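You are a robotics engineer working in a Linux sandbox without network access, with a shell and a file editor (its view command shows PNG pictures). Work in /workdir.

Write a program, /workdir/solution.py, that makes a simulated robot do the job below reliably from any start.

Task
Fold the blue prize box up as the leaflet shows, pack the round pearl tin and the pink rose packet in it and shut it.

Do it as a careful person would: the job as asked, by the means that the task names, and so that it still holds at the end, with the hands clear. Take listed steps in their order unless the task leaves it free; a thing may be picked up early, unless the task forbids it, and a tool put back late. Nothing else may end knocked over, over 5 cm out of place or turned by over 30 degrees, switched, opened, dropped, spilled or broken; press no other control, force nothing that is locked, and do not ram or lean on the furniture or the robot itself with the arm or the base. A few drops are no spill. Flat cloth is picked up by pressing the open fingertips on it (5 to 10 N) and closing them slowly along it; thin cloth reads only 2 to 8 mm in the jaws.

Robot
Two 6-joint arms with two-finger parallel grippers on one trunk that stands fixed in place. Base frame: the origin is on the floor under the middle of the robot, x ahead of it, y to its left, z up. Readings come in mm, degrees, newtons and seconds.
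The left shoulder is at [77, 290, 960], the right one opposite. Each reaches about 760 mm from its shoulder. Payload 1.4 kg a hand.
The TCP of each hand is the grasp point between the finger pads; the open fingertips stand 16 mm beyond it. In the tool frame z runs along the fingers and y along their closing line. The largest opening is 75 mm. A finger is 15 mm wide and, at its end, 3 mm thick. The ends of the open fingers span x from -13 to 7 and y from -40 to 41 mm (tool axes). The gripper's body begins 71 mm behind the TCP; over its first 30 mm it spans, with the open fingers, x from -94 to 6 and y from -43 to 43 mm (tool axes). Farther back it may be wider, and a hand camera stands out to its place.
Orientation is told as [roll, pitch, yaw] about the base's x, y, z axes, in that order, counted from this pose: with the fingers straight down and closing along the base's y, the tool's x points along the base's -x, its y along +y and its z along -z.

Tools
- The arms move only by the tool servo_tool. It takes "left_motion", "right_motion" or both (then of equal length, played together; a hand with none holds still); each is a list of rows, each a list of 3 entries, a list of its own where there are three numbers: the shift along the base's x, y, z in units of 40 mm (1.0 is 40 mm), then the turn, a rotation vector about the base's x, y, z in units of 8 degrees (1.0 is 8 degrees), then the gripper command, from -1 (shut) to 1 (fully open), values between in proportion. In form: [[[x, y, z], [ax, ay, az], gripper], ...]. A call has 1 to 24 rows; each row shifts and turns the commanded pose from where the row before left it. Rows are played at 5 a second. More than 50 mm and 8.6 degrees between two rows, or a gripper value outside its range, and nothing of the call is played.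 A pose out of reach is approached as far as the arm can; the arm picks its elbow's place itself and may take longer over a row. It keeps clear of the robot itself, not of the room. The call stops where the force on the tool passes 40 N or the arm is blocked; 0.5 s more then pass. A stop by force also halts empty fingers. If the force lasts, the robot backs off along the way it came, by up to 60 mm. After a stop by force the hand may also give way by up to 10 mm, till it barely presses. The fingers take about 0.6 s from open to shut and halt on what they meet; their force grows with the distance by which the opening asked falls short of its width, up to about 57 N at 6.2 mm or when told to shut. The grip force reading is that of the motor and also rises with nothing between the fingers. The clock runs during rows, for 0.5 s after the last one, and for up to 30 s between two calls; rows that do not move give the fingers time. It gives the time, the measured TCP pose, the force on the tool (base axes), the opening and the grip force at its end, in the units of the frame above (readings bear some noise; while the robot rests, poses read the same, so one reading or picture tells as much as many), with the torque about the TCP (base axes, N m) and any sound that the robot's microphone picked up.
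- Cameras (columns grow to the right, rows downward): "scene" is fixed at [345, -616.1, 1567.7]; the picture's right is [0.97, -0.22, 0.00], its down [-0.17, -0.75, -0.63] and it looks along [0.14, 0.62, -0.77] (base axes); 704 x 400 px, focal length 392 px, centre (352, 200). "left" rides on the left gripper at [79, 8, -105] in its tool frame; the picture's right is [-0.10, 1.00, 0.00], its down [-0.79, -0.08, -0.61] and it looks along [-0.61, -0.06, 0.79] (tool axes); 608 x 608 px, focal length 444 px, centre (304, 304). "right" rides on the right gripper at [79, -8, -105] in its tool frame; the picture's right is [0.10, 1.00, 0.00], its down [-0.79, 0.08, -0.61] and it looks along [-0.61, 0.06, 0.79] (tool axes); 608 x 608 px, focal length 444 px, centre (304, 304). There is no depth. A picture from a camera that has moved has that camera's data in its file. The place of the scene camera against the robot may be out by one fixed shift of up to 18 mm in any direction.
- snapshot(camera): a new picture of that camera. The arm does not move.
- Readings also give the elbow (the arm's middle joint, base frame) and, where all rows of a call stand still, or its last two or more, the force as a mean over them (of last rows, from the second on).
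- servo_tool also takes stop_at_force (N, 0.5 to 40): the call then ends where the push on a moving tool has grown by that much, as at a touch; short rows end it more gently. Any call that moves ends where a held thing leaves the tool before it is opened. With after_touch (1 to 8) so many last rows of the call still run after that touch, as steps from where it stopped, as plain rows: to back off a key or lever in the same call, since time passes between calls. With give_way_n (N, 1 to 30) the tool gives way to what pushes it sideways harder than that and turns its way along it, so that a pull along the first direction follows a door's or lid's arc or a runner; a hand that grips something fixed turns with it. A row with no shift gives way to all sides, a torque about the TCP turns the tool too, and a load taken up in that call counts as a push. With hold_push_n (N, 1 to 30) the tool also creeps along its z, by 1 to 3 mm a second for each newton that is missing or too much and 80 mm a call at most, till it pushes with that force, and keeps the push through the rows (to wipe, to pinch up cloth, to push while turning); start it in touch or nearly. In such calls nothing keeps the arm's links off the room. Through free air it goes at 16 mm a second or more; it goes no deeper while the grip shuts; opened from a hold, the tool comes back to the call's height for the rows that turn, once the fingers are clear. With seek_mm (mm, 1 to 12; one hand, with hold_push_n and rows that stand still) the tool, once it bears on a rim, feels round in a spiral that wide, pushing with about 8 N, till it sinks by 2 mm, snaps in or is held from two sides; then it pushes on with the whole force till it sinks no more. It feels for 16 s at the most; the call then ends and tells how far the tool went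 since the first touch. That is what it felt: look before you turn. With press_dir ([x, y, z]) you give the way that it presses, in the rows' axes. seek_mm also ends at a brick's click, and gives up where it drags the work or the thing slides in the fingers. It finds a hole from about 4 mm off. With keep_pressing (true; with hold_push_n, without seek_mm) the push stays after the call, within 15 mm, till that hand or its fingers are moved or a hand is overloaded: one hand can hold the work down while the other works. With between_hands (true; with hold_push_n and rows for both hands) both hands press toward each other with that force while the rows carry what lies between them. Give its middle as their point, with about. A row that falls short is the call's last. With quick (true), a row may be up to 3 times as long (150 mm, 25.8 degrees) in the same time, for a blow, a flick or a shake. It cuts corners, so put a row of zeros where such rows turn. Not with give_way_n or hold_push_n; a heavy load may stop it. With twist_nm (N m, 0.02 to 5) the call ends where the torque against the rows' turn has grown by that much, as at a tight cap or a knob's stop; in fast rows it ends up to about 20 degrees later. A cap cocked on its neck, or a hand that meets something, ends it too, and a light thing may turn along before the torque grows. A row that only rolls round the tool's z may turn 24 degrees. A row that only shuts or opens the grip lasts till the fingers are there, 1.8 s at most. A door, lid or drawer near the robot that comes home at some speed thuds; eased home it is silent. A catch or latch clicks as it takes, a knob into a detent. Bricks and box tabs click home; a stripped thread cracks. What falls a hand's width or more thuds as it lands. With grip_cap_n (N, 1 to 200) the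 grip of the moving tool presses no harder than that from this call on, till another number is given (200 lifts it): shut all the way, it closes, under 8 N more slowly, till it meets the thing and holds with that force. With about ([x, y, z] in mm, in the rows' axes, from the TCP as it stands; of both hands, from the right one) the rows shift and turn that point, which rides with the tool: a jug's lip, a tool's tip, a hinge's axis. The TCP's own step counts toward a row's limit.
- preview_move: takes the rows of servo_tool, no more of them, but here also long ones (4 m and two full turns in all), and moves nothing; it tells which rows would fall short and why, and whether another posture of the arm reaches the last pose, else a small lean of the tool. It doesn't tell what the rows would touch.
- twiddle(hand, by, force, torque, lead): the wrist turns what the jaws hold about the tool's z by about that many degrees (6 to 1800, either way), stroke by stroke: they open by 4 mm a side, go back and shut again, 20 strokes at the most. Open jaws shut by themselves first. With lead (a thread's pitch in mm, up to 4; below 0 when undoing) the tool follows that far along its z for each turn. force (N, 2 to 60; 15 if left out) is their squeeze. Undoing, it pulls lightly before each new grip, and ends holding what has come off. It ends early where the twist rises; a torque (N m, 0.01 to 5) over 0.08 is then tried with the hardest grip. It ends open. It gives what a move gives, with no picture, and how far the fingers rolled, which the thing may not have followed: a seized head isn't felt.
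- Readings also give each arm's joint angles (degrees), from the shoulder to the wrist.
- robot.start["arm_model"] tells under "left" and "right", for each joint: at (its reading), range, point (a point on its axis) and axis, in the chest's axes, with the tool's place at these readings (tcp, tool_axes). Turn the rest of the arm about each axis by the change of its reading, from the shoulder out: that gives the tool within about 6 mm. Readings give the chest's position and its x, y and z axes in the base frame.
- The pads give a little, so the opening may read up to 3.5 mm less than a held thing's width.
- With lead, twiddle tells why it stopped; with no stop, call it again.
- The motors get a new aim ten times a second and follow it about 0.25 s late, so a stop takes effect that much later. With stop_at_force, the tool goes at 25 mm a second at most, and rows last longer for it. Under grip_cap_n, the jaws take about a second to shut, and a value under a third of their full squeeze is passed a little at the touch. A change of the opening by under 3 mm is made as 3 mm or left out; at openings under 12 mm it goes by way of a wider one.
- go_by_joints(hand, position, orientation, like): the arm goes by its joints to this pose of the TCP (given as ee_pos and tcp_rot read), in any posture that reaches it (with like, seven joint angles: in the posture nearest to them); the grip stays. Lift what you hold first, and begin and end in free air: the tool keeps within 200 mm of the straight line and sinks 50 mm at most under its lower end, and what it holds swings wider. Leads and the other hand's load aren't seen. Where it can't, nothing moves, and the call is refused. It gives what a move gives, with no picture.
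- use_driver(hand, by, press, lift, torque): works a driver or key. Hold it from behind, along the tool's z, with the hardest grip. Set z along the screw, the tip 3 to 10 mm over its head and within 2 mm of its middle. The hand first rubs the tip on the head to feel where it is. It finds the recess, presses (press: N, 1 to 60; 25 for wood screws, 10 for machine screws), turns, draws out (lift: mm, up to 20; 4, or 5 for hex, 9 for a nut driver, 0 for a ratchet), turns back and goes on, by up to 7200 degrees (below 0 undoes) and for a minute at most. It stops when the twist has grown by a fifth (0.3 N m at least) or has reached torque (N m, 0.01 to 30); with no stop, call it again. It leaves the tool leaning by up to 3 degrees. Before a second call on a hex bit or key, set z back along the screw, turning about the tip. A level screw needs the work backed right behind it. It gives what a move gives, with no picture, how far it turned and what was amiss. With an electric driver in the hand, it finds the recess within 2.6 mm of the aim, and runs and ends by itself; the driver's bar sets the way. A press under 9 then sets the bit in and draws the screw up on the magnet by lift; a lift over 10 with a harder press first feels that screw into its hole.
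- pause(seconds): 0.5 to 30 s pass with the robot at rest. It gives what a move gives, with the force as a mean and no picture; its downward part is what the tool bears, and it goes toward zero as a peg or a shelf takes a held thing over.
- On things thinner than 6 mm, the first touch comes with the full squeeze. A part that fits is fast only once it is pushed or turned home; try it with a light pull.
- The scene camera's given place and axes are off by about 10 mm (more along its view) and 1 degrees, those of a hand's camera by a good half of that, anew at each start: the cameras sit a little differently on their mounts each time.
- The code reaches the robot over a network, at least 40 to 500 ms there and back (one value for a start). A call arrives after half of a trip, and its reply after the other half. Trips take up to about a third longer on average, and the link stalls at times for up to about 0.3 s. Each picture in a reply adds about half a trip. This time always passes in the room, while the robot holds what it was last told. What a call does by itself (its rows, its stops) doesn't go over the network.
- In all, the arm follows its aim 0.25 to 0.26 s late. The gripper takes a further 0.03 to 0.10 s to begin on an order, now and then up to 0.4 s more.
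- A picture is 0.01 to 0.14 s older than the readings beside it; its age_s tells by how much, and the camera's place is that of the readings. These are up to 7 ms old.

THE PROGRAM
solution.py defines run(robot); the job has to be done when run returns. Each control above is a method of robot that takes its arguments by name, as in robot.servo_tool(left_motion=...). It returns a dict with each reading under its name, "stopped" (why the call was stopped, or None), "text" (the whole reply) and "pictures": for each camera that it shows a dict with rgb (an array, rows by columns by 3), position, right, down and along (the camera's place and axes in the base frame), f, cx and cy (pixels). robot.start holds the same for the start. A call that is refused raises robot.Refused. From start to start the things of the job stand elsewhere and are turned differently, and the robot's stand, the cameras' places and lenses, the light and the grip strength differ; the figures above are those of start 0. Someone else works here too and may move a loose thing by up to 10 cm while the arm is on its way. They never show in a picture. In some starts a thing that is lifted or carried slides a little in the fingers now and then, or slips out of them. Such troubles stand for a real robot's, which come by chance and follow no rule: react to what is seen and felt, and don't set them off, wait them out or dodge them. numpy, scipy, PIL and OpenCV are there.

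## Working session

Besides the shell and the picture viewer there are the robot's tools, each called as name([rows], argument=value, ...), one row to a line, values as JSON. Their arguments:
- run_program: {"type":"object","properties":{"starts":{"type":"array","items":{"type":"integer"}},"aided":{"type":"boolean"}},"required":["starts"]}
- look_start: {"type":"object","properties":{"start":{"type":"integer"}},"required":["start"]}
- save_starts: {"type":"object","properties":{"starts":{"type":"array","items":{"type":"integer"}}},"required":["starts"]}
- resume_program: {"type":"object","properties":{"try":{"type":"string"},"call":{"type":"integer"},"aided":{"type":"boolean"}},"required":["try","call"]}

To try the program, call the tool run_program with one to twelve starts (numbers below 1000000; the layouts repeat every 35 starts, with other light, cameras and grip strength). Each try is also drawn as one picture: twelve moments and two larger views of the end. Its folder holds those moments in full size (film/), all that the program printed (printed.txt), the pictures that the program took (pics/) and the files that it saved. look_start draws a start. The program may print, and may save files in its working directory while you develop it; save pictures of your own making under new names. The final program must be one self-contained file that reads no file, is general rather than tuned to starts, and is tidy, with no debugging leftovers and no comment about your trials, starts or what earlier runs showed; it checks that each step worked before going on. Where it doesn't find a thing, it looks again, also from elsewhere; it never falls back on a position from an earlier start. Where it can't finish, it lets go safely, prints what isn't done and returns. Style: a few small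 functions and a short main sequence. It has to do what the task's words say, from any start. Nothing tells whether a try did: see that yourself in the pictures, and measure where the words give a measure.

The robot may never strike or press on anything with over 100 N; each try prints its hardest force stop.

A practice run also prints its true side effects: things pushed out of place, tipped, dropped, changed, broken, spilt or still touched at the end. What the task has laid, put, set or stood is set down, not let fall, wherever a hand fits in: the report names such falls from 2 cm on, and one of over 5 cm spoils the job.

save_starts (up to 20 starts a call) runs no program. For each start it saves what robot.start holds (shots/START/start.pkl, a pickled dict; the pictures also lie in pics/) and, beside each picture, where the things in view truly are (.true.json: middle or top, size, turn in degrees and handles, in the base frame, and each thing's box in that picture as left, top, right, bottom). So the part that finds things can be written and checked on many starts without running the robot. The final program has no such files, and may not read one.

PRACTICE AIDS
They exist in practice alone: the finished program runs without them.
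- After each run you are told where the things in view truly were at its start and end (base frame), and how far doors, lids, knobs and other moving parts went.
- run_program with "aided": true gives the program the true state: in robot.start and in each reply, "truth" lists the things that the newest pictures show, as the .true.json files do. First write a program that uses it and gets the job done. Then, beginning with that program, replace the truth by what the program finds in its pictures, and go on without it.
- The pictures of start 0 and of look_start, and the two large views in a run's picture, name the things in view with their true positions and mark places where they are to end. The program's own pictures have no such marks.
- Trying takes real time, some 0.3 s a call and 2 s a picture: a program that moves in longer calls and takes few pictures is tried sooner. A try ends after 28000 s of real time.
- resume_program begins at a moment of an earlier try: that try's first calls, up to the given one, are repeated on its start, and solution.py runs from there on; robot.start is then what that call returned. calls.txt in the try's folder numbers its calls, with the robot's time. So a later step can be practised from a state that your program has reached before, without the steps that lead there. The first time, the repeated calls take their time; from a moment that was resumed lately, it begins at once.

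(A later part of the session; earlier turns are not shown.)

```bash
cd /workdir && cat src/a_base.py src/b_box.py
```

```text
"""Fold the blue prize box, pack the pearl tin and the rose packet in it and shut it.

Lengths are in mm and angles in degrees. In the box's frame the origin is under the middle of its floor,
x points away from the robot, y towards the front wall and z up.
"""
from functools import partial
from itertools import product

import cv2
import numpy as np
from scipy.spatial import cKDTree
from scipy.spatial.distance import cdist
from scipy.spatial.transform import Rotation

HANDS = {"left": 1, "right": -1}
X, Y, Z = np.eye(3)


class Failed(Exception):
    """A step of the job could not be done."""


# ---------------------------------------------------------------- geometry

def vec(*values):
    return np.array(values, float)


def unit(v):
    return v / np.maximum(np.linalg.norm(v, axis=-1, keepdims=True), 1e-9)


def turn(rotation_vector):
    return cv2.Rodrigues(np.radians(rotation_vector))[0]


def turn_vector(matrix):
    return Rotation.from_matrix(matrix).as_rotvec(degrees=True)


def tool_axes(roll, pitch, yaw):
    return Rotation.from_euler("xyz", [roll, pitch, yaw], degrees=True).as_matrix() @ np.diag([-1.0, 1, -1])


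# ---------------------------------------------------------------- arms

TIP = vec(1.5, 0, 16)           # middle of the shut fingers' end, in the tool frame
UPPER_ARM, FOREARM, WRIST, TOOL = vec(0, 0, 264), vec(-60, 0, 245), vec(0, 0, 74), vec(44, 0, 166.5)
JOINT_MIN, JOINT_MAX = vec(-148, -88, 32, -88, 2, -118), vec(173, 118, 175, 88, 178, 118)

STIFFNESS = np.radians(vec(80, 80, 80, 10, 10, 10))     # N m a degree
STICKING = vec(0.2, 0.4, 0.45, 0.3, 0.3, 0.3)           # how far each joint trails its command
FLEX = 0.07                                             # give that the joints' readings miss, as a share


def arm_root(hand):
    return vec(60, 300 * HANDS[hand], 960)


def joint_angles(hand, position, axes):
    """The joint angles for a TCP pose, and how much farther the arm could stretch."""
    side = HANDS[hand]
    wrist = position - axes @ TOOL - arm_root(hand)
    out = unit(wrist * (1, 1, 0))
    across = np.cross(Z, out)
    link = unit(axes[:, 2] - (axes[:, 2] @ across) * across)
    end = wrist - WRIST[2] * link - 20 * out
    upper, fore, span = UPPER_ARM[2], np.linalg.norm(FOREARM), np.linalg.norm(end)
    bend = np.arccos(np.clip((span ** 2 - upper ** 2 - fore ** 2) / (2 * upper * fore), -1, 1))
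    shoulder = np.arctan2(end @ out, end[2]) - np.arctan2(fore * np.sin(bend), upper + fore * np.cos(bend))
    elbow = bend + np.arctan2(-FOREARM[0], FOREARM[2])
    pitch = np.arctan2(link @ out, link[2]) % (2 * np.pi) - shoulder - elbow
    neutral = np.cross(across, link)
    roll = np.arctan2(np.cross(axes[:, 0], neutral) @ axes[:, 2], neutral @ axes[:, 0])
    angles = (-side * np.arctan2(out[1], out[0]), shoulder, elbow, pitch,
              np.pi / 2 + side * np.arcsin(axes[:, 2] @ across), side * roll)
    return np.degrees(angles), upper + fore - span


def joint_lines(hand, angles):
    """Direction of, and a point on, each joint's axis, and the TCP's pose."""
    side = HANDS[hand]
    links = (0 * X, 20 * X, UPPER_ARM, FOREARM, WRIST, 0 * X)
    hinges = (-side * Z, Y, Y, Y, -side * X, -side * Z)
    point, frame, directions, points = arm_root(hand), np.eye(3), [], []
    for link, hinge, angle in zip(links, hinges, angles - vec(0, 0, 0, 0, 90, 0)):
        point = point + frame @ link
        directions.append(frame @ hinge)
        points.append(point)
        frame = frame @ turn(hinge * angle)
    return np.array(directions), np.array(points), (point + frame @ TOOL, frame)


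def give_per_newton(hand, angles):
    """How far each joint's command must lead it for the fingertips to push along x, y or z."""
    directions, points, (position, axes) = joint_lines(hand, angles)
    return np.cross(directions, position + axes @ TIP - points) / 1000 / STIFFNESS[:, None] * (1 + FLEX)


def reach_margin(hand, position, axes):
    angles, stretch = joint_angles(hand, position, axes)
    return min(stretch - 3, np.min(angles - JOINT_MIN), np.min(JOINT_MAX - angles))


# Spread of an arm's faults: joint offsets, sag under weight (3 joints), play in the wrist (2), shift of its root.
ARM_SPREAD = np.r_[[1.0] * 6, [0.15] * 3, [0.3] * 2, [1.0] * 3]


def fault_effects(hand, position, axes):
    """Shift and turn of the TCP (6 rows) for a unit of each of the arm's faults."""
    directions, points, _ = joint_lines(hand, joint_angles(hand, position, axes)[0])
    masses = ((1, 1.4, (points[1] + points[2]) / 2), (2, 1.0, (points[2] + points[3]) / 2),
              (3, 0.45, 0.3 * points[3] + 0.7 * points[4]), (4, 1.1, points[4] + axes @ vec(5, 0, 65)))
    load = np.array([sum(9.81e-3 * mass * np.cross(Z, centre - points[j]) @ directions[j]
                         for last, mass, centre in masses if last >= j) for j in range(6)])
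    joints = np.c_[np.radians(np.cross(directions, position - points)), directions].T
    return np.c_[joints, joints[:, 1:4] * load[1:4], joints[:, 3:5] * np.tanh(load[3:5] / 0.1), np.eye(6)[:, :3]]


# ---------------------------------------------------------------- the box

CARD = 2.6                      # thickness
HALF_X, HALF_Y, WALL = 91.5, 81.5, 48.0


def both_halves(*points):
    return list(points) + [(-x, y) for x, y in reversed(points)]


def cutting_pattern():
    """For each panel: its parent, the way it points from its crease, the crease's distance and its outline."""
    panels = {
        "floor": (None, X, 0, both_halves((91.5, -81.5), (91.5, 81.5))),
        "front": ("floor", Y, 81.5, both_halves((91.5, 81.5), (91.5, 130.3))),
        "rim": ("front", Y, 129.5, both_halves((89, 129.5), (88.6, 136.5))),
        "inner": ("rim", Y, 136.5, both_halves((88.6, 136.5), (85.8, 182.4), (68.3, 182.4), (65.6, 185.4),
                                               (35.2, 185.4), (32.7, 182.4))),
        "back": ("floor", -Y, 81.6, both_halves((91.5, -130.4), (91.5, -81.5))),
        "lid": ("back", -Y, 129.7, both_halves((87.8, -283.2), (87.8, -129.7))),
        "flap": ("lid", -Y, 282.7, both_halves((70.4, -322.7), (82.2, -282.7)))}
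    halves = {
        "side": ("floor", X, 91.5, [(91.5, -79), (139.4, -79), (139.4, 79), (91.5, 79)]),
        "front ear": ("side", Y, 78.1, [(94.8, 78), (137.5, 78), (137.5, 118.1), (127.5, 138.1), (94.8, 138.1)]),
        "back ear": ("side", -Y, 78.1, [(94.8, -78), (94.8, -133.7), (127.5, -133.7), (137.5, -113.8), (137.5, -78)]),
        "wing": ("lid", X, 87.0, [(87, -276.4), (126.9, -260.6), (126.9, -179.9), (115.9, -158.7), (102.8, -142.4),
                                  (87, -134.7)])}
    for where, flip in (("far ", 1), ("near ", -1)):
        for name, (parent, way, crease, outline) in halves.items():
            panels[where + name] = (where + parent if parent == "side" else parent, way * (flip, 1, 1), crease,
                                    [(flip * x, y) for x, y in outline][::flip])
    return panels


PANELS = cutting_pattern()
NAMES = list(PANELS)
SLOTS = [[(x, 72.6), (x, 77.3), (x + 36.7, 77.3), (x + 36.7, 72.6)] for x in (32.0, -68.7)]


def carried_by():
    """Which creases (columns) move which panels (rows)."""
    table = np.eye(len(NAMES))
    for k, name in enumerate(NAMES[1:], 1):
        table[k] += table[NAMES.index(PANELS[name][0])]
    return table[:, 1:]


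def edge_samples():
    """Points a millimetre apart on the upper and lower edges of all panels: panel, place and direction."""
    rows = []
    for k, outline in [(k, PANELS[name][3]) for k, name in enumerate(NAMES)] + [(0, slot) for slot in SLOTS]:
        for a, b in zip(np.array(outline), np.roll(outline, -1, axis=0)):
            count = int(np.ceil(np.linalg.norm(b - a)))
            rows += [(k, *(a + (b - a) * (i + 0.5) / count), z, *unit(b - a), 0)
                     for i in range(count) for z in (0.1, CARD - 0.1)]
    rows = np.array(rows)
    return rows[:, 0].astype(int), rows[:, 1:4], rows[:, 4:]


def face_samples(step=12):
    """Points spread over the edges and faces of all panels: panel and place."""
    grid = list(product(np.arange(-144.0, 144, step), np.arange(-324.0, 186, step)))
    rows = np.array([(k, x, y, CARD) for k, name in enumerate(NAMES) for x, y in grid
                     if cv2.pointPolygonTest(np.float32(PANELS[name][3]), (x, y), False) > 0])
    return np.r_[rows[:, 0].astype(int), EDGE_PANEL[::step + 1]], np.r_[rows[:, 1:], EDGE_POINT[::step + 1]]


CARRIED_BY = carried_by()
EDGE_PANEL, EDGE_POINT, EDGE_WAY = edge_samples()
FACE_PANEL, FACE_POINT = face_samples()


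def fold(angles):
    """For these crease angles: each panel's turn and shift, and each crease's direction and place."""
    turns, shifts, directions, points = [np.eye(3)], [np.zeros(3)], [], []
    for name, angle in zip(NAMES[1:], angles):
        parent, way, crease, _ = PANELS[name]
        k, axis, point = NAMES.index(parent), np.cross(way, Z), way * crease + Z * CARD / 2
        directions.append(turns[k] @ axis)
        points.append(turns[k] @ point + shifts[k])
        turns.append(turns[k] @ turn(axis * angle))
        shifts.append(points[-1] - turns[-1] @ point)
    return [np.array(part) for part in (turns, shifts, directions, points)]


def raised_card(angles, flat="floor", without=()):
    """Points on the parts of the card that stand off the table."""
    turns, shifts = fold(angles)[:2]
    base = NAMES.index(flat)
    points = (np.einsum("nij,nj->ni", turns[FACE_PANEL], FACE_POINT) + shifts[FACE_PANEL] - shifts[base]) @ turns[base]
    return points[(points[:, 2] > 12) & ~np.isin(FACE_PANEL, [NAMES.index(name) for name in without])]


def with_angles(angles, changes):
    return np.array([changes.get(name, angle) for name, angle in zip(NAMES[1:], angles)])


def on_panel(angles, name, spot, flat="floor"):
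    """Where a spot on a panel's outside is, which way the panel points and which way it folds,
    while the panel named flat lies on the table."""
    turns, shifts = fold(angles)[:2]
    k, base = NAMES.index(name), NAMES.index(flat)
    place = turns[k] @ vec(*spot, 0) + shifts[k] - shifts[base]
    return np.array([place, turns[k] @ PANELS[name][1], turns[k][:, 2]]) @ turns[base]
```

```bash
cd /workdir && cat src/c_vision.py src/d_model.py
```

```text
# ---------------------------------------------------------------- pictures

class View:
    """A pinhole camera at a known pose."""

    def __init__(self, picture, position, axes):
        self.position, self.axes = position, axes
        self.focal, self.centre = picture["f"], vec(picture["cx"], picture["cy"])
        self.shape = picture["rgb"].shape[:2]

    def local(self, points):
        return (points - self.position) @ self.axes

    def pixels(self, points):
        local = self.local(points)
        return local[..., :2] / np.maximum(local[..., 2:], 1.0) * self.focal + self.centre

    def rays(self, pixels):
        return np.c_[(pixels - self.centre) / self.focal, np.ones(len(pixels))] @ self.axes.T

    def on_level(self, pixels, height):
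        rays = self.rays(pixels)
        return self.position + rays * ((height - self.position[2]) / np.minimum(rays[:, 2:], -1e-3))

    def holds(self, pixels, border=0):
        return np.all((pixels > border) & (pixels < vec(*self.shape[::-1]) - border), axis=-1)

    def fill(self, mask, corners, value, margin=0):
        """Draws the part of a flat polygon that is in front of the camera."""
        depth, kept = self.local(corners)[:, 2] - 15, []
        for a, b, da, db in zip(corners, np.roll(corners, -1, axis=0), depth, np.roll(depth, -1)):
            kept += [a] * int(da > 0) + ([a + (b - a) * da / (da - db)] if da * db < 0 else [])
        if kept:
            points = np.round((self.pixels(np.array(kept)) + margin - 0.5) * 8).astype(np.int32)
            cv2.fillPoly(mask, [points], value, shift=3)


def given_pose(picture):
    axes = np.array([picture["right"], picture["down"], picture["along"]]).T
    return np.array(picture["position"], float), Rotation.from_matrix(axes).as_matrix()


def sample(image, pixels):
    pixels = (np.asarray(pixels) - 0.5).astype(np.float32)
    if pixels.ndim == 2:
        return sample(image, pixels[None] + 0.5)[0] if len(pixels) else np.zeros((0,) + image.shape[2:])
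    return cv2.remap(image, pixels, None, cv2.INTER_LINEAR, borderMode=cv2.BORDER_REPLICATE)


def smooth(picture, sigma=0.9):
    return cv2.GaussianBlur(picture["rgb"].astype(np.float32), (0, 0), sigma)


def blueness(rgb):
    """Above 0.1 on the card and below -0.2 on the wooden table, in light or shade."""
    return (rgb[..., 2] - rgb[..., 0]) / (rgb[..., 2] + rgb[..., 0] + 12)


def ridge_points(image, least):
    """Places and uphill directions of the steps in a one-channel image."""
    gx, gy = cv2.Sobel(image, -1, 1, 0) / 8, cv2.Sobel(image, -1, 0, 1) / 8
    slope = np.hypot(gx, gy)
    found = cv2.Canny((gx * 16).astype(np.int16), (gy * 16).astype(np.int16), 16 * least, 24 * least, L2gradient=True)
    v, u = np.nonzero(np.pad(found[3:-3, 3:-3], 3))
    v, u = v[::len(v) // 30000 + 1], u[::len(v) // 30000 + 1]
    pixels, normals = np.c_[u, v] + 0.5, unit(np.c_[gx[v, u], gy[v, u]])
    before, at, after = sample(slope, pixels - normals), slope[v, u], sample(slope, pixels + normals)
    peak = np.clip(0.5 * (before - after) / np.minimum(before - 2 * at + after, -1e-3), -1, 1)
    return pixels + normals * peak[:, None], normals


def card_outline(picture):
    """Where the card ends and the table begins: pixels and outward directions."""
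    rgb = smooth(picture)
    blue = blueness(rgb)
    pixels, normals = ridge_points(rgb[..., 0] - 0.6 * rgb[..., 2], 2)
    wood = sample(blue, pixels + 2.5 * normals) < -0.2
    card = np.max([sample(blue, pixels - k * normals) for k in (3, 6, 9)], axis=0) > 0.1
    return pixels[wood & card][::2], normals[wood & card][::2]


def expected_outline(view, angles, margin=60):
    """The edge samples that form the folded card's outline in a view: indices, pixels and outward directions."""
    turns, shifts = fold(angles)[:2]
    mask = np.zeros(np.add(view.shape, 2 * margin), np.uint8)
    for k, name in enumerate(NAMES):
        for z in (0, CARD):
            layer = np.zeros_like(mask) if k == 0 else mask
            for outline, value in [(PANELS[name][3], 1)] + [(slot, 0) for slot in SLOTS if k == 0]:
                view.fill(layer, np.c_[outline, [z] * len(outline)] @ turns[k].T + shifts[k], value, margin)
            mask |= layer
    frames = turns[EDGE_PANEL]
    points = np.einsum("nij,nj->ni", frames, EDGE_POINT) + shifts[EDGE_PANEL]
    ways = np.einsum("nij,nj->ni", frames, EDGE_WAY)
    cut, face = np.cross(ways, frames[:, :, 2]), frames[:, :, 2] * np.sign(EDGE_POINT[:, 2:] - 1)
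    sight = view.position - points
    grazed = np.sum(sight * cut, axis=1) * np.sum(sight * face, axis=1) < 0
    pixels = view.pixels(points)
    normals = unit(view.pixels(points + ways) - pixels)[:, ::-1] * (1, -1)
    normals *= np.sign(np.sum((view.pixels(points + cut + face) - pixels) * normals, axis=1))[:, None]
    index = np.flatnonzero(grazed & view.holds(pixels, 4 - margin) & (view.local(points)[:, 2] > 20))
    beyond = (pixels[index] + 2.2 * normals[index] + margin).astype(int)
    index = index[mask[beyond[:, 1], beyond[:, 0]] == 0]
    return index, pixels[index], normals[index]


def find_fingertip(picture, view, side, opening, reach=48):
    """How far a finger's end is from where a view in the tool frame expects it (pixels), and how clear it is."""
    corners = vec((6, 6.6, -4), (6, 2.4, 15), (6, 1.6, 16), (6, 0, 16), (-3, 0, 16), (-23, 0, -4))
    corners = view.pixels((corners + Y * opening / 2) * (1, side, 1))
    shade = np.log(smooth(picture) + 8)
    gx, gy = cv2.Sobel(shade, -1, 1, 0) / 8, cv2.Sobel(shade, -1, 0, 1) / 8
    shifts = np.stack(np.meshgrid(*[np.arange(-reach, reach, 0.5)] * 2), axis=-1)
    scores = []
    for a, b in zip(corners, corners[1:]):
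        normal = unit(b - a)[::-1] * (1, -1)
        for point in np.linspace(a, b, int(np.linalg.norm(b - a) / 3) + 4)[1:-1]:
            step = sample(gx, shifts + point) * normal[0] + sample(gy, shifts + point) * normal[1]
            along = sample(gx, shifts + point) * normal[1] - sample(gy, shifts + point) * normal[0]
            excess = np.maximum(np.linalg.norm(step, axis=-1) - np.linalg.norm(along, axis=-1), 0)
            scores.append(np.sqrt(excess))
    score = np.mean(scores, axis=0)
    best = np.unravel_index(np.argmax(score), score.shape)
    return shifts[best], score[best]


# ---------------------------------------------------------------- what is where

class World:
    """A Kalman estimate of the arms' faults, the cameras' mounts, the box's pose and its crease angles."""

    def __init__(self, start):
        spreads = {"left": ARM_SPREAD, "right": ARM_SPREAD, "left camera": [4.5] * 3 + [0.6] * 3,
                   "right camera": [4.5] * 3 + [0.6] * 3, "scene camera": [14] * 3 + [0.9] * 3,
                   "box": [15, 15, 0.3, 0.05, 0.05, 3], "creases": [0.05] * (len(NAMES) - 1), "play": [0.15] * 6}
        ends = np.cumsum([len(spread) for spread in spreads.values()])
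        self.part = {name: np.arange(end - len(spread), end) for (name, spread), end in zip(spreads.items(), ends)}
        self.state = np.zeros(ends[-1])
        self.cover = np.diag(np.concatenate(list(spreads.values())) ** 2.0)
        self.mounts = {}
        for hand in HANDS:
            position, axes = given_pose(start["pictures"][hand])
            tool = tool_axes(*start[hand + "_tcp_rot"])
            self.mounts[hand] = tool.T @ (position - start[hand + "_ee_pos"]), tool.T @ axes

    def __getitem__(self, name):
        return self.state[self.part[name]]

    def reset(self, index, values, spreads):
        """Replaces a part of the estimate by a fresh guess."""
        self.state[index] = values
        self.cover[index, :] = self.cover[:, index] = 0
        self.cover[index, index] = np.square(spreads)

    def box_may_have_moved(self, shift, yaw):
        index = self.part["box"][[0, 1, 5]]
        self.cover[index, index] += np.square([shift, shift, yaw])

    def expect(self, crease, angle, spread):
        self.reset(self.part["creases"][NAMES.index(crease) - 1], angle, spread)

    def angle(self, crease):
        return self["creases"][NAMES.index(crease) - 1]

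    def doubt(self, crease):
        return np.sqrt(np.diag(self.cover)[self.part["creases"][NAMES.index(crease) - 1]])

    def box(self):
        pose = self["box"]
        return pose[:3], turn([pose[3], pose[4], 0]) @ turn(Z * pose[5])

    def true_pose(self, hand, position, axes):
        error = fault_effects(hand, position, axes) @ self[hand]
        return position + error[:3], turn(error[3:]) @ axes

    def read_pose(self, hand, position, axes):
        """What the arm reads when its TCP is truly at this pose."""
        error = fault_effects(hand, position, axes) @ self[hand]
        error = fault_effects(hand, position - error[:3], turn(-error[3:]) @ axes) @ self[hand]
        return position - error[:3], turn(-error[3:]) @ axes

    def camera(self, name, picture):
        """A picture's true view in the base frame, and how the state shifts and turns it (6 rows)."""
        position, axes = given_pose(picture)
        effects, mount = np.zeros((6, len(self.state))), self[name + " camera"]
        if name == "scene":
            effects[:, self.part["scene camera"]] = np.eye(6)
            return View(picture, position + mount[:3], turn(mount[3:]) @ axes), effects
        offset, tilt = self.mounts[name]
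        tool = axes @ tilt.T
        tcp = position - tool @ offset
        faults = fault_effects(name, tcp, tool)
        error = faults @ self[name] + faults[:, :6] @ self["play"]
        tool = turn(error[3:]) @ tool
        lever = tool @ (offset + mount[:3])
        faults[:3] += np.radians(np.cross(faults[3:].T, lever)).T
        effects[:, self.part[name]], effects[:, self.part["play"]] = faults, faults[:, :6]
        effects[:, self.part[name + " camera"]] = np.kron(np.eye(2), tool)
        return View(picture, tcp + error[:3] + lever, tool @ turn(mount[3:]) @ tilt), effects

    def box_view(self, name, picture):
        view, (origin, frame) = self.camera(name, picture)[0], self.box()
        return View(picture, frame.T @ (view.position - origin), frame.T @ view.axes)

    def solve(self, prior, misses, slopes, weights):
        """One Gauss-Newton step from the state so far; gives the covariance that goes with it."""
        weighted = slopes.T * weights
        cover = np.linalg.solve(np.eye(len(prior)) + self.cover @ weighted @ slopes, self.cover)
        self.state = prior - cover @ weighted @ (misses + slopes @ (prior - self.state))
        return (cover + cover.T) / 2

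    def see_fingers(self, hand, picture, opening):
        """Finds how a hand's camera sits on its mount from its own open fingers."""
        (offset, tilt), prior = self.mounts[hand], self.state.copy()
        nominal = View(picture, offset, tilt)
        shifts, scores = zip(*[find_fingertip(picture, nominal, side, opening) for side in (1, -1)])
        if min(scores) < 0.3 or np.linalg.norm(shifts[0] - shifts[1]) > 25:
            return False
        ends = np.array([vec(3, side * (opening / 2 + 1), 9) for side in (1, -1)])
        seen = nominal.pixels(ends) + shifts
        for _ in range(3):
            mount = self[hand + " camera"]
            view = View(picture, offset + mount[:3], turn(mount[3:]) @ tilt)
            slopes = np.zeros((4, len(prior)))
            twice = np.repeat(ends, 2, axis=0)
            pulls = pixel_slopes(view, twice, np.tile(np.eye(2), (2, 1)))
            slopes[:, self.part[hand + " camera"]] = -twist_slopes(pulls, twice - view.position)
            cover = self.solve(prior, (view.pixels(ends) - seen).ravel(), slopes, np.ones(4))
        self.cover = cover
        return True

    def edge_misses(self, name, picture, index, pixels, normals):
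        """How far the edge samples lie beyond the pixels matched to them, and how the state changes that."""
        view, effects = self.camera(name, picture)
        (origin, frame), (turns, shifts, directions, hinges) = self.box(), fold(self["creases"])
        panels = EDGE_PANEL[index]
        local = np.einsum("nij,nj->ni", turns[panels], EDGE_POINT[index]) + shifts[panels]
        points = local @ frame.T + origin
        pulls = pixel_slopes(view, points, normals)
        slopes = -twist_slopes(pulls, points - view.position) @ effects
        slopes[:, self.part["box"]] = twist_slopes(pulls, points - origin)
        swings = np.radians(np.cross(directions, local[:, None] - hinges))
        slopes[:, self.part["creases"]] = np.einsum("nki,ni->nk", swings, pulls @ frame) * CARRIED_BY[panels]
        return np.sum((view.pixels(points) - pixels) * normals, axis=1), slopes

    def see_box(self, name, picture):
        """Fits the estimate to the card's outline in a picture; gives the share of the outline that it explains."""
        pixels, normals = card_outline(picture)
        if len(pixels) < 30:
            return 0.0
        self.reset(self.part["play"], 0, 0.15)
        prior = self.state.copy()
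        for scale in (30, 20, 12, 8, 5, 3, 2, 1, 1):
            index, expected, ways = expected_outline(self.box_view(name, picture), self["creases"])
            if len(index) < 30:
                self.state = prior
                return 0.0
            lever = 10 + 3 * scale
            gaps, nearest = cKDTree(np.c_[expected, ways * lever]).query(np.c_[pixels, normals * lever])
            for _ in range(2):
                misses, slopes = self.edge_misses(name, picture, index[nearest], pixels, ways[nearest])
                weights = 1 / (1 + (gaps / (2 * scale + 3)) ** 4) / (scale ** 2 + misses ** 2) / 8
                cover = self.solve(prior, misses, slopes, weights)
        share = np.mean((gaps < 6) & (np.abs(misses) < 2))
        if share > 0.5:
            self.cover = cover
        else:
            self.state = prior
        return share


def pixel_slopes(view, points, normals):
    """How far the points' pixels move along the normals for a shift of the points."""
    local = view.local(points)
    along = -np.sum(normals * local[:, :2], axis=1) / local[:, 2]
    return np.c_[normals, along] * (view.focal / local[:, 2:]) @ view.axes.T


def twist_slopes(pulls, levers):
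    return np.c_[pulls, np.radians(np.cross(levers, pulls))]
```

```bash
cd /workdir && cat src/e_rig.py src/f_plan.py
```

```text
# ---------------------------------------------------------------- moving

class Aim:
    """Where a hand's fingertips are to be, how wide apart, what force they are to exert, and in how many rows.
    Along way, the force is adjusted until they get there."""

    def __init__(self, tip, axes, opening=0.0, push=(0, 0, 0), rows=1, way=None):
        self.tip, self.axes, self.opening, self.push = np.array(tip, float), axes, opening, np.array(push, float)
        self.rows, self.way = rows, way

    def towards(self, other, share):
        return Aim(self.tip + share * (other.tip - self.tip),
                   turn(share * turn_vector(other.axes @ self.axes.T)) @ self.axes,
                   self.opening + share * (other.opening - self.opening), self.push + share * (other.push - self.push))

    def placed(self, origin, frame):
        return Aim(origin + frame @ self.tip, frame @ self.axes, self.opening, frame @ self.push, self.rows)

    def but(self, shift=0, **changes):
        return Aim(**{**vars(self), "tip": self.tip + shift, "rows": 1, "way": None, **changes})


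def row_moves(poses):
    return np.array([((b[0] - a[0]) / 40, turn_vector(b[1] @ a[1].T) / 8) for a, b in zip(poses, poses[1:])])


def row(shift, spin, opening):
    return [shift.tolist(), spin.tolist(), float(opening / 37.5 - 1)]


class Rig:
    """The robot, moved by the true places of its fingertips."""

    def __init__(self, robot):
        self.robot, self.reading, self.world = robot, robot.start, World(robot.start)
        self.command, self.aim, self.lead, self.obstacles = {}, {}, {}, np.zeros((1, 3))
        for hand in HANDS:
            self.settle(hand, 75)

    def settle(self, hand, opening):
        """Takes the place where a hand has come to rest as its aim."""
        position, axes = self.world.true_pose(hand, *self.read(hand))
        self.command[hand], self.lead[hand] = self.read(hand), np.zeros(6)
        self.aim[hand] = Aim(position + axes @ TIP, axes, opening)

    def read(self, hand):
        return np.array(self.reading[hand + "_ee_pos"]), tool_axes(*self.reading[hand + "_tcp_rot"])

    def in_box(self, aim):
        origin, frame = self.world.box()
        return aim.placed(-frame.T @ origin, frame.T)

    def state(self, hand):
        """Where a hand truly is in the box's frame, with its force as the give of its joints tells it."""
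        angles = joint_angles(hand, *self.read(hand))[0]
        give = joint_angles(hand, *self.command[hand])[0] - angles - self.lead[hand]
        position, axes = self.world.true_pose(hand, *joint_lines(hand, angles - FLEX * give)[2])
        push = np.linalg.lstsq(give_per_newton(hand, angles) / STICKING[:, None], (1 + FLEX) * give / STICKING,
                               rcond=None)[0]
        return self.in_box(Aim(position + axes @ TIP, axes, self.reading[hand + "_opening"], push))

    def angles_for(self, hand, aim):
        return joint_angles(hand, *self.world.read_pose(hand, aim.tip - aim.axes @ TIP, aim.axes))[0]

    def steps(self, paths, pace, rest):
        """Each hand's path cut into one aim a row, in the base frame."""
        steps = {hand: [self.aim[hand]] for hand in paths}
        for stage in zip(*paths.values()):
            legs = [(steps[hand][-1], aim.placed(*self.world.box())) for hand, aim in zip(paths, stage)]
            count = int(max(max(np.linalg.norm(b.tip - a.tip) / pace, np.linalg.norm(b.push - a.push) / 4, b.rows - 1,
                                np.linalg.norm(turn_vector(b.axes @ a.axes.T)) / 6) for a, b in legs)) + 1
            for hand, (a, b) in zip(paths, legs):
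                steps[hand] += [a.towards(b, (k + 1) / count) for k in range(count)]
        return {hand: aims + aims[-1:] * rest for hand, aims in steps.items()}

    def commands(self, hand, aims):
        """The poses to command so that the soft, sticking joints bring the hand to these aims."""
        angles, poses = [self.angles_for(hand, aim) for aim in aims], [self.command[hand]]
        for aim, before, now in zip(aims[1:], angles, angles[1:]):
            self.lead[hand] = np.clip(self.lead[hand] + 2 * (now - before), -STICKING, STICKING)
            poses.append(joint_lines(hand, now + self.lead[hand] + give_per_newton(hand, now) @ aim.push)[2])
        return poses

    def move(self, paths, pace=30, rest=0, **options):
        """Takes each given hand through its list of aims, pace mm a row; tells whether they went all the way."""
        steps, rows = self.steps(paths, pace, rest), {hand: [] for hand in paths}
        poses = {hand: self.commands(hand, aims) for hand, aims in steps.items()}
        moves = {hand: row_moves(way) for hand, way in poses.items()}
        parts = np.max([np.linalg.norm(way, axis=2) / (1.2, 1.05) for way in moves.values()], axis=(0, 2)) // 1 + 1
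        for hand in paths:
            for (shift, spin), aim, count in zip(moves[hand], steps[hand][1:], parts.astype(int)):
                rows[hand] += [row(shift / count, spin / count, aim.opening)] * count
        for first in range(0, len(rows[hand]), 24):
            self.reading = self.robot.servo_tool(**{hand + "_motion": rows[hand][first:first + 24] for hand in rows},
                                                 **options)
            if self.reading["stopped"] or "out of reach" in self.reading["text"]:
                for hand in paths:
                    self.settle(hand, steps[hand][-1].opening)
                return False
        for hand in paths:
            self.command[hand], self.aim[hand] = poses[hand][-1], steps[hand][-1]
        return True

    def objection(self, paths):
        """Why the robot would not take the hands through these aims, if so."""
        motions = {}
        for hand, path in paths.items():
            aims = [path[k].placed(*self.world.box()) for k in np.unique(np.linspace(0, len(path) - 1, 24, dtype=int))]
            poses = [self.command[hand]]
            for aim in aims:
                angles = self.angles_for(hand, aim)
                poses.append(joint_lines(hand, angles + give_per_newton(hand, angles) @ aim.push)[2])
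            motions[hand + "_motion"] = [row(*move, aim.opening) for move, aim in zip(row_moves(poses), aims)]
        lines = self.robot.preview_move(**motions)["text"].splitlines()
        return " ".join(line for line in lines if "fall short" in line)

    def go(self, hand, *aims, **options):
        return self.move({hand: aims}, **options)

    def picture(self, camera):
        return self.robot.snapshot(camera=camera)["pictures"][camera]

    def look(self, camera):
        return self.world.see_box(camera, self.picture(camera))


# ---------------------------------------------------------------- choosing how to hold the hands

BEAM = vec(-100, -450, 800), vec(152, 450, 855)     # corners of the beam that carries the arms
ARM_GAP = 30
MOST_LEAD = 110     # the robot calls an arm blocked when its command leads it by much more


def aim_angles(hand, aim):
    return joint_angles(hand, aim.tip - aim.axes @ TIP, aim.axes)[0]


def arm_balls(hand, angles, opening):
    """Centres and radii of balls that fill an arm, the fingers first."""
    directions, points, (position, axes) = joint_lines(hand, angles)
    rods = [((1.5, side * (opening / 2 + 1), 13, 3), (x, side * (opening / 2 + 12), -62, 12))
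            for side in (1, -1) for x in (-6, -38, -70)]
    rods += [((x, -32, -80, 13), (x, 32, -80, 13)) for x in (-8, -44, -80)]
    rods += [((-44, 0, -105, 30), (-44, 0, -170, 30)), ((-20, 0, -118, 6), (87, 8 * HANDS[hand], -115, 17))]
    rods = np.array(rods)
    rods[..., :3] = rods[..., :3] @ axes.T + position
    motor = directions[4] * HANDS[hand]
    links = [(points[4] + 30 * motor, points[4] + 62 * motor), (points[3], points[4] + 45 * motor),
             (points[3] - 12 * directions[3], points[3] + 12 * directions[3]), (points[3], points[2])]
    rods = np.r_[rods, np.insert(links, 3, 34, axis=2)]
    return np.linspace(rods[:, 0], rods[:, 1], 7, axis=1).reshape(-1, 4)


def gap_between(balls, others):
    return np.min(cdist(balls[:, :3], others[:, :3]) - balls[:, 3:] - others[:, 3], initial=99)


def body_gap(hand, balls):
    centres, radii = balls[:-14, :3], balls[:-14, 3]
    return min(np.min(np.linalg.norm(centres - np.clip(centres, *BEAM), axis=1) - radii) - 4,
               np.min(np.linalg.norm((centres - arm_root(hand))[:, :2], axis=1) - radii) - 75)


def stances(ahead, backs, asides, spins):
    """Ways to hold a hand, with their costs: the camera side faces ahead, then the hand is spun and leant.
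    The first lean of each list is the best one."""
    upright = np.c_[ahead, np.cross(-Z, ahead), -Z]
    return [(((back - backs[0]) / 15) ** 2 + ((aside - asides[0]) / 20) ** 2,
             turn(np.cross(ahead, Z) * back) @ turn(ahead * aside) @ turn(Z * spin) @ upright)
            for back, aside, spin in product(backs, asides, spins)]


def by_joints(hand, start, end, count):
    """Aims on the way from one aim to another when every joint turns evenly."""
    way = np.linspace(aim_angles(hand, start), aim_angles(hand, end), count + 1)[1:]
    evenly = np.linspace((start.tip[2], start.opening), (end.tip[2], end.opening), count + 1)[1:]
    poses = [joint_lines(hand, angles)[2] for angles in way]
    return [Aim((*(position + axes @ TIP)[:2], height), axes, opening)
            for (position, axes), (height, opening) in zip(poses, evenly)]


def above(aim, height=85):
    return aim.but(Z * max(height - aim.tip[2], 15), push=0 * Z)


def parked(rig, hand):
    side = HANDS[hand]
    return Aim((310, 310 * side, rig.world.box()[0][2] + 150), tool_axes(0, 0, -55 * side), 75)


def fits(rig, hand, path, card):
    """What it costs an arm to follow a path and the balls that it sweeps; None if it cannot."""
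    box = rig.world.box()
    aims = [aim.placed(*box) for aim in path[:2:-2] + path[2::-1] + [above(path[0])]]
    swept, spare = [], 99
    for aim in aims + by_joints(hand, aims[-1], parked(rig, hand), 9)[:5]:
        angles = aim_angles(hand, aim)
        pushing = angles + give_per_newton(hand, angles) @ aim.push
        spare = min(spare, *(np.minimum(angles, pushing) - JOINT_MIN), *(JOINT_MAX - np.maximum(angles, pushing)))
        if spare < 4:
            return None
        balls = arm_balls(hand, angles, aim.opening)
        spare = min(spare, body_gap(hand, balls), 2 * np.min(card.query(balls[:, :3], distance_upper_bound=90)[0] - balls[:, 3]),
                    np.min((balls[:, 2] - balls[:, 3])[balls[:, 3] > 11]) - box[0][2] - 10)
        swept.append(balls)
        if aim.push.any():
            swept.append(arm_balls(hand, pushing, aim.opening) - (0, 0, 0, 12))
            lead = np.linalg.norm(joint_lines(hand, pushing)[2][0] + aim.axes @ TIP - aim.tip)
            spare = min(spare, body_gap(hand, swept[-1]) - 18, (MOST_LEAD - lead) / 2)
        if spare < 4:
            return None
    return 12 / spare, np.concatenate(swept)


def options(rig, hand, route, choices, card):
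    """The paths that a hand can follow clear of the card, cheapest first. route gives the path for a stance."""
    origin, frame = rig.world.box()
    card = cKDTree(np.r_[card @ frame.T + origin, rig.obstacles])
    found = []
    for cost, axes in choices:
        path = route(axes)
        fit = fits(rig, hand, path, card)
        if fit:
            found.append((cost + fit[0], path, fit[1]))
    return sorted(found, key=lambda option: option[0])


def approach(rig, hand, aim):
    """Aims that take a hand through free air to this one."""
    return [rig.in_box(step) for step in by_joints(hand, rig.aim[hand], aim.placed(*rig.world.box()), 4)]


def letting_go(aim, opening):
    return [aim.but(push=0 * Z, opening=opening, rows=4), above(aim.but(opening=opening))]


def whole_paths(rig, paths):
    """The paths with their ways in and out; a hand that is done first stays till the other is."""
    length = max(map(len, paths.values()))
    return {hand: approach(rig, hand, above(path[0])) + path + [path[-1].but()] * (length - len(path))
            + letting_go(path[-1], path[0].opening) for hand, path in paths.items()}


def plan(rig, *jobs):
    """The cheapest paths for one of these jobs. A job gives, for each hand that takes part, a route and stances."""
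    choices = [(sum(option[0] for option in chosen), job, chosen) for job in jobs
               for chosen in product(*[options(rig, hand, *job[hand]) for hand in job])]
    gap, refused = ARM_GAP, []
    for _, job, chosen in sorted(choices, key=lambda choice: choice[0])[:6000]:
        _, paths, balls = zip(*chosen)
        if any(path in refused for path in paths):
            continue
        if len(balls) == 1 or (gap_between(balls[0][::3], balls[1][::3]) > gap < gap_between(*balls)):
            whole = whole_paths(rig, dict(zip(job, paths)))
            objection = rig.objection(whole)
            if not objection:
                return whole
            if "other arm" in objection:
                gap = max(gap + 2, gap_between(balls[0], balls[-1]) - 5)
            else:
                refused += [path for hand, path in zip(job, paths) if hand in objection]
    raise Failed("the hands cannot get at it")


def follow(rig, paths):
    """Plays a plan. Where a finger slips off or is held up, the hands are lifted and the answer is False."""
    lead = max(paths, key=lambda hand: sum(aim.way is not None for aim in paths[hand]))
    first, extra = 0, 0.0
    for k, aim in enumerate(paths[lead]):
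        if aim.way is None and k + 1 < len(paths[lead]):
            continue
        way = 0 * Z if aim.way is None else aim.way
        for _ in range(5):
            stage = {hand: path[first:k + 1] for hand, path in paths.items()}
            stage[lead][-1] = aim.but(push=aim.push + extra * way, rows=aim.rows if first < k or not _ else 2)
            moved, first = rig.move(stage, pace=40), k
            miss = aim.tip - rig.state(lead).tip
            DEBUG(rig, lead, '%d x%.1f lag%.0f' % (k - 3, extra, miss @ way))
            extra = np.clip(extra + 0.1 * miss @ way, -aim.push @ way, 4)
            if not moved or miss @ way < 5 or np.linalg.norm(miss) > 30:
                break
        if not moved or miss @ way > 12 or np.linalg.norm(miss) > 30:
            for hand in sorted(paths, key=lambda hand: hand != lead):
                rig.go(hand, *letting_go(rig.state(hand), paths[hand][-1].opening))
            return False
        first = k + 1
    return True


def travel(rig, aims):
    if not rig.move({hand: approach(rig, hand, aim) for hand, aim in aims.items()}, pace=40, rest=1):
        raise Failed("an arm was held up on its way")


def park(rig, *hands):
    travel(rig, {hand: rig.in_box(parked(rig, hand)) for hand in hands})
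```

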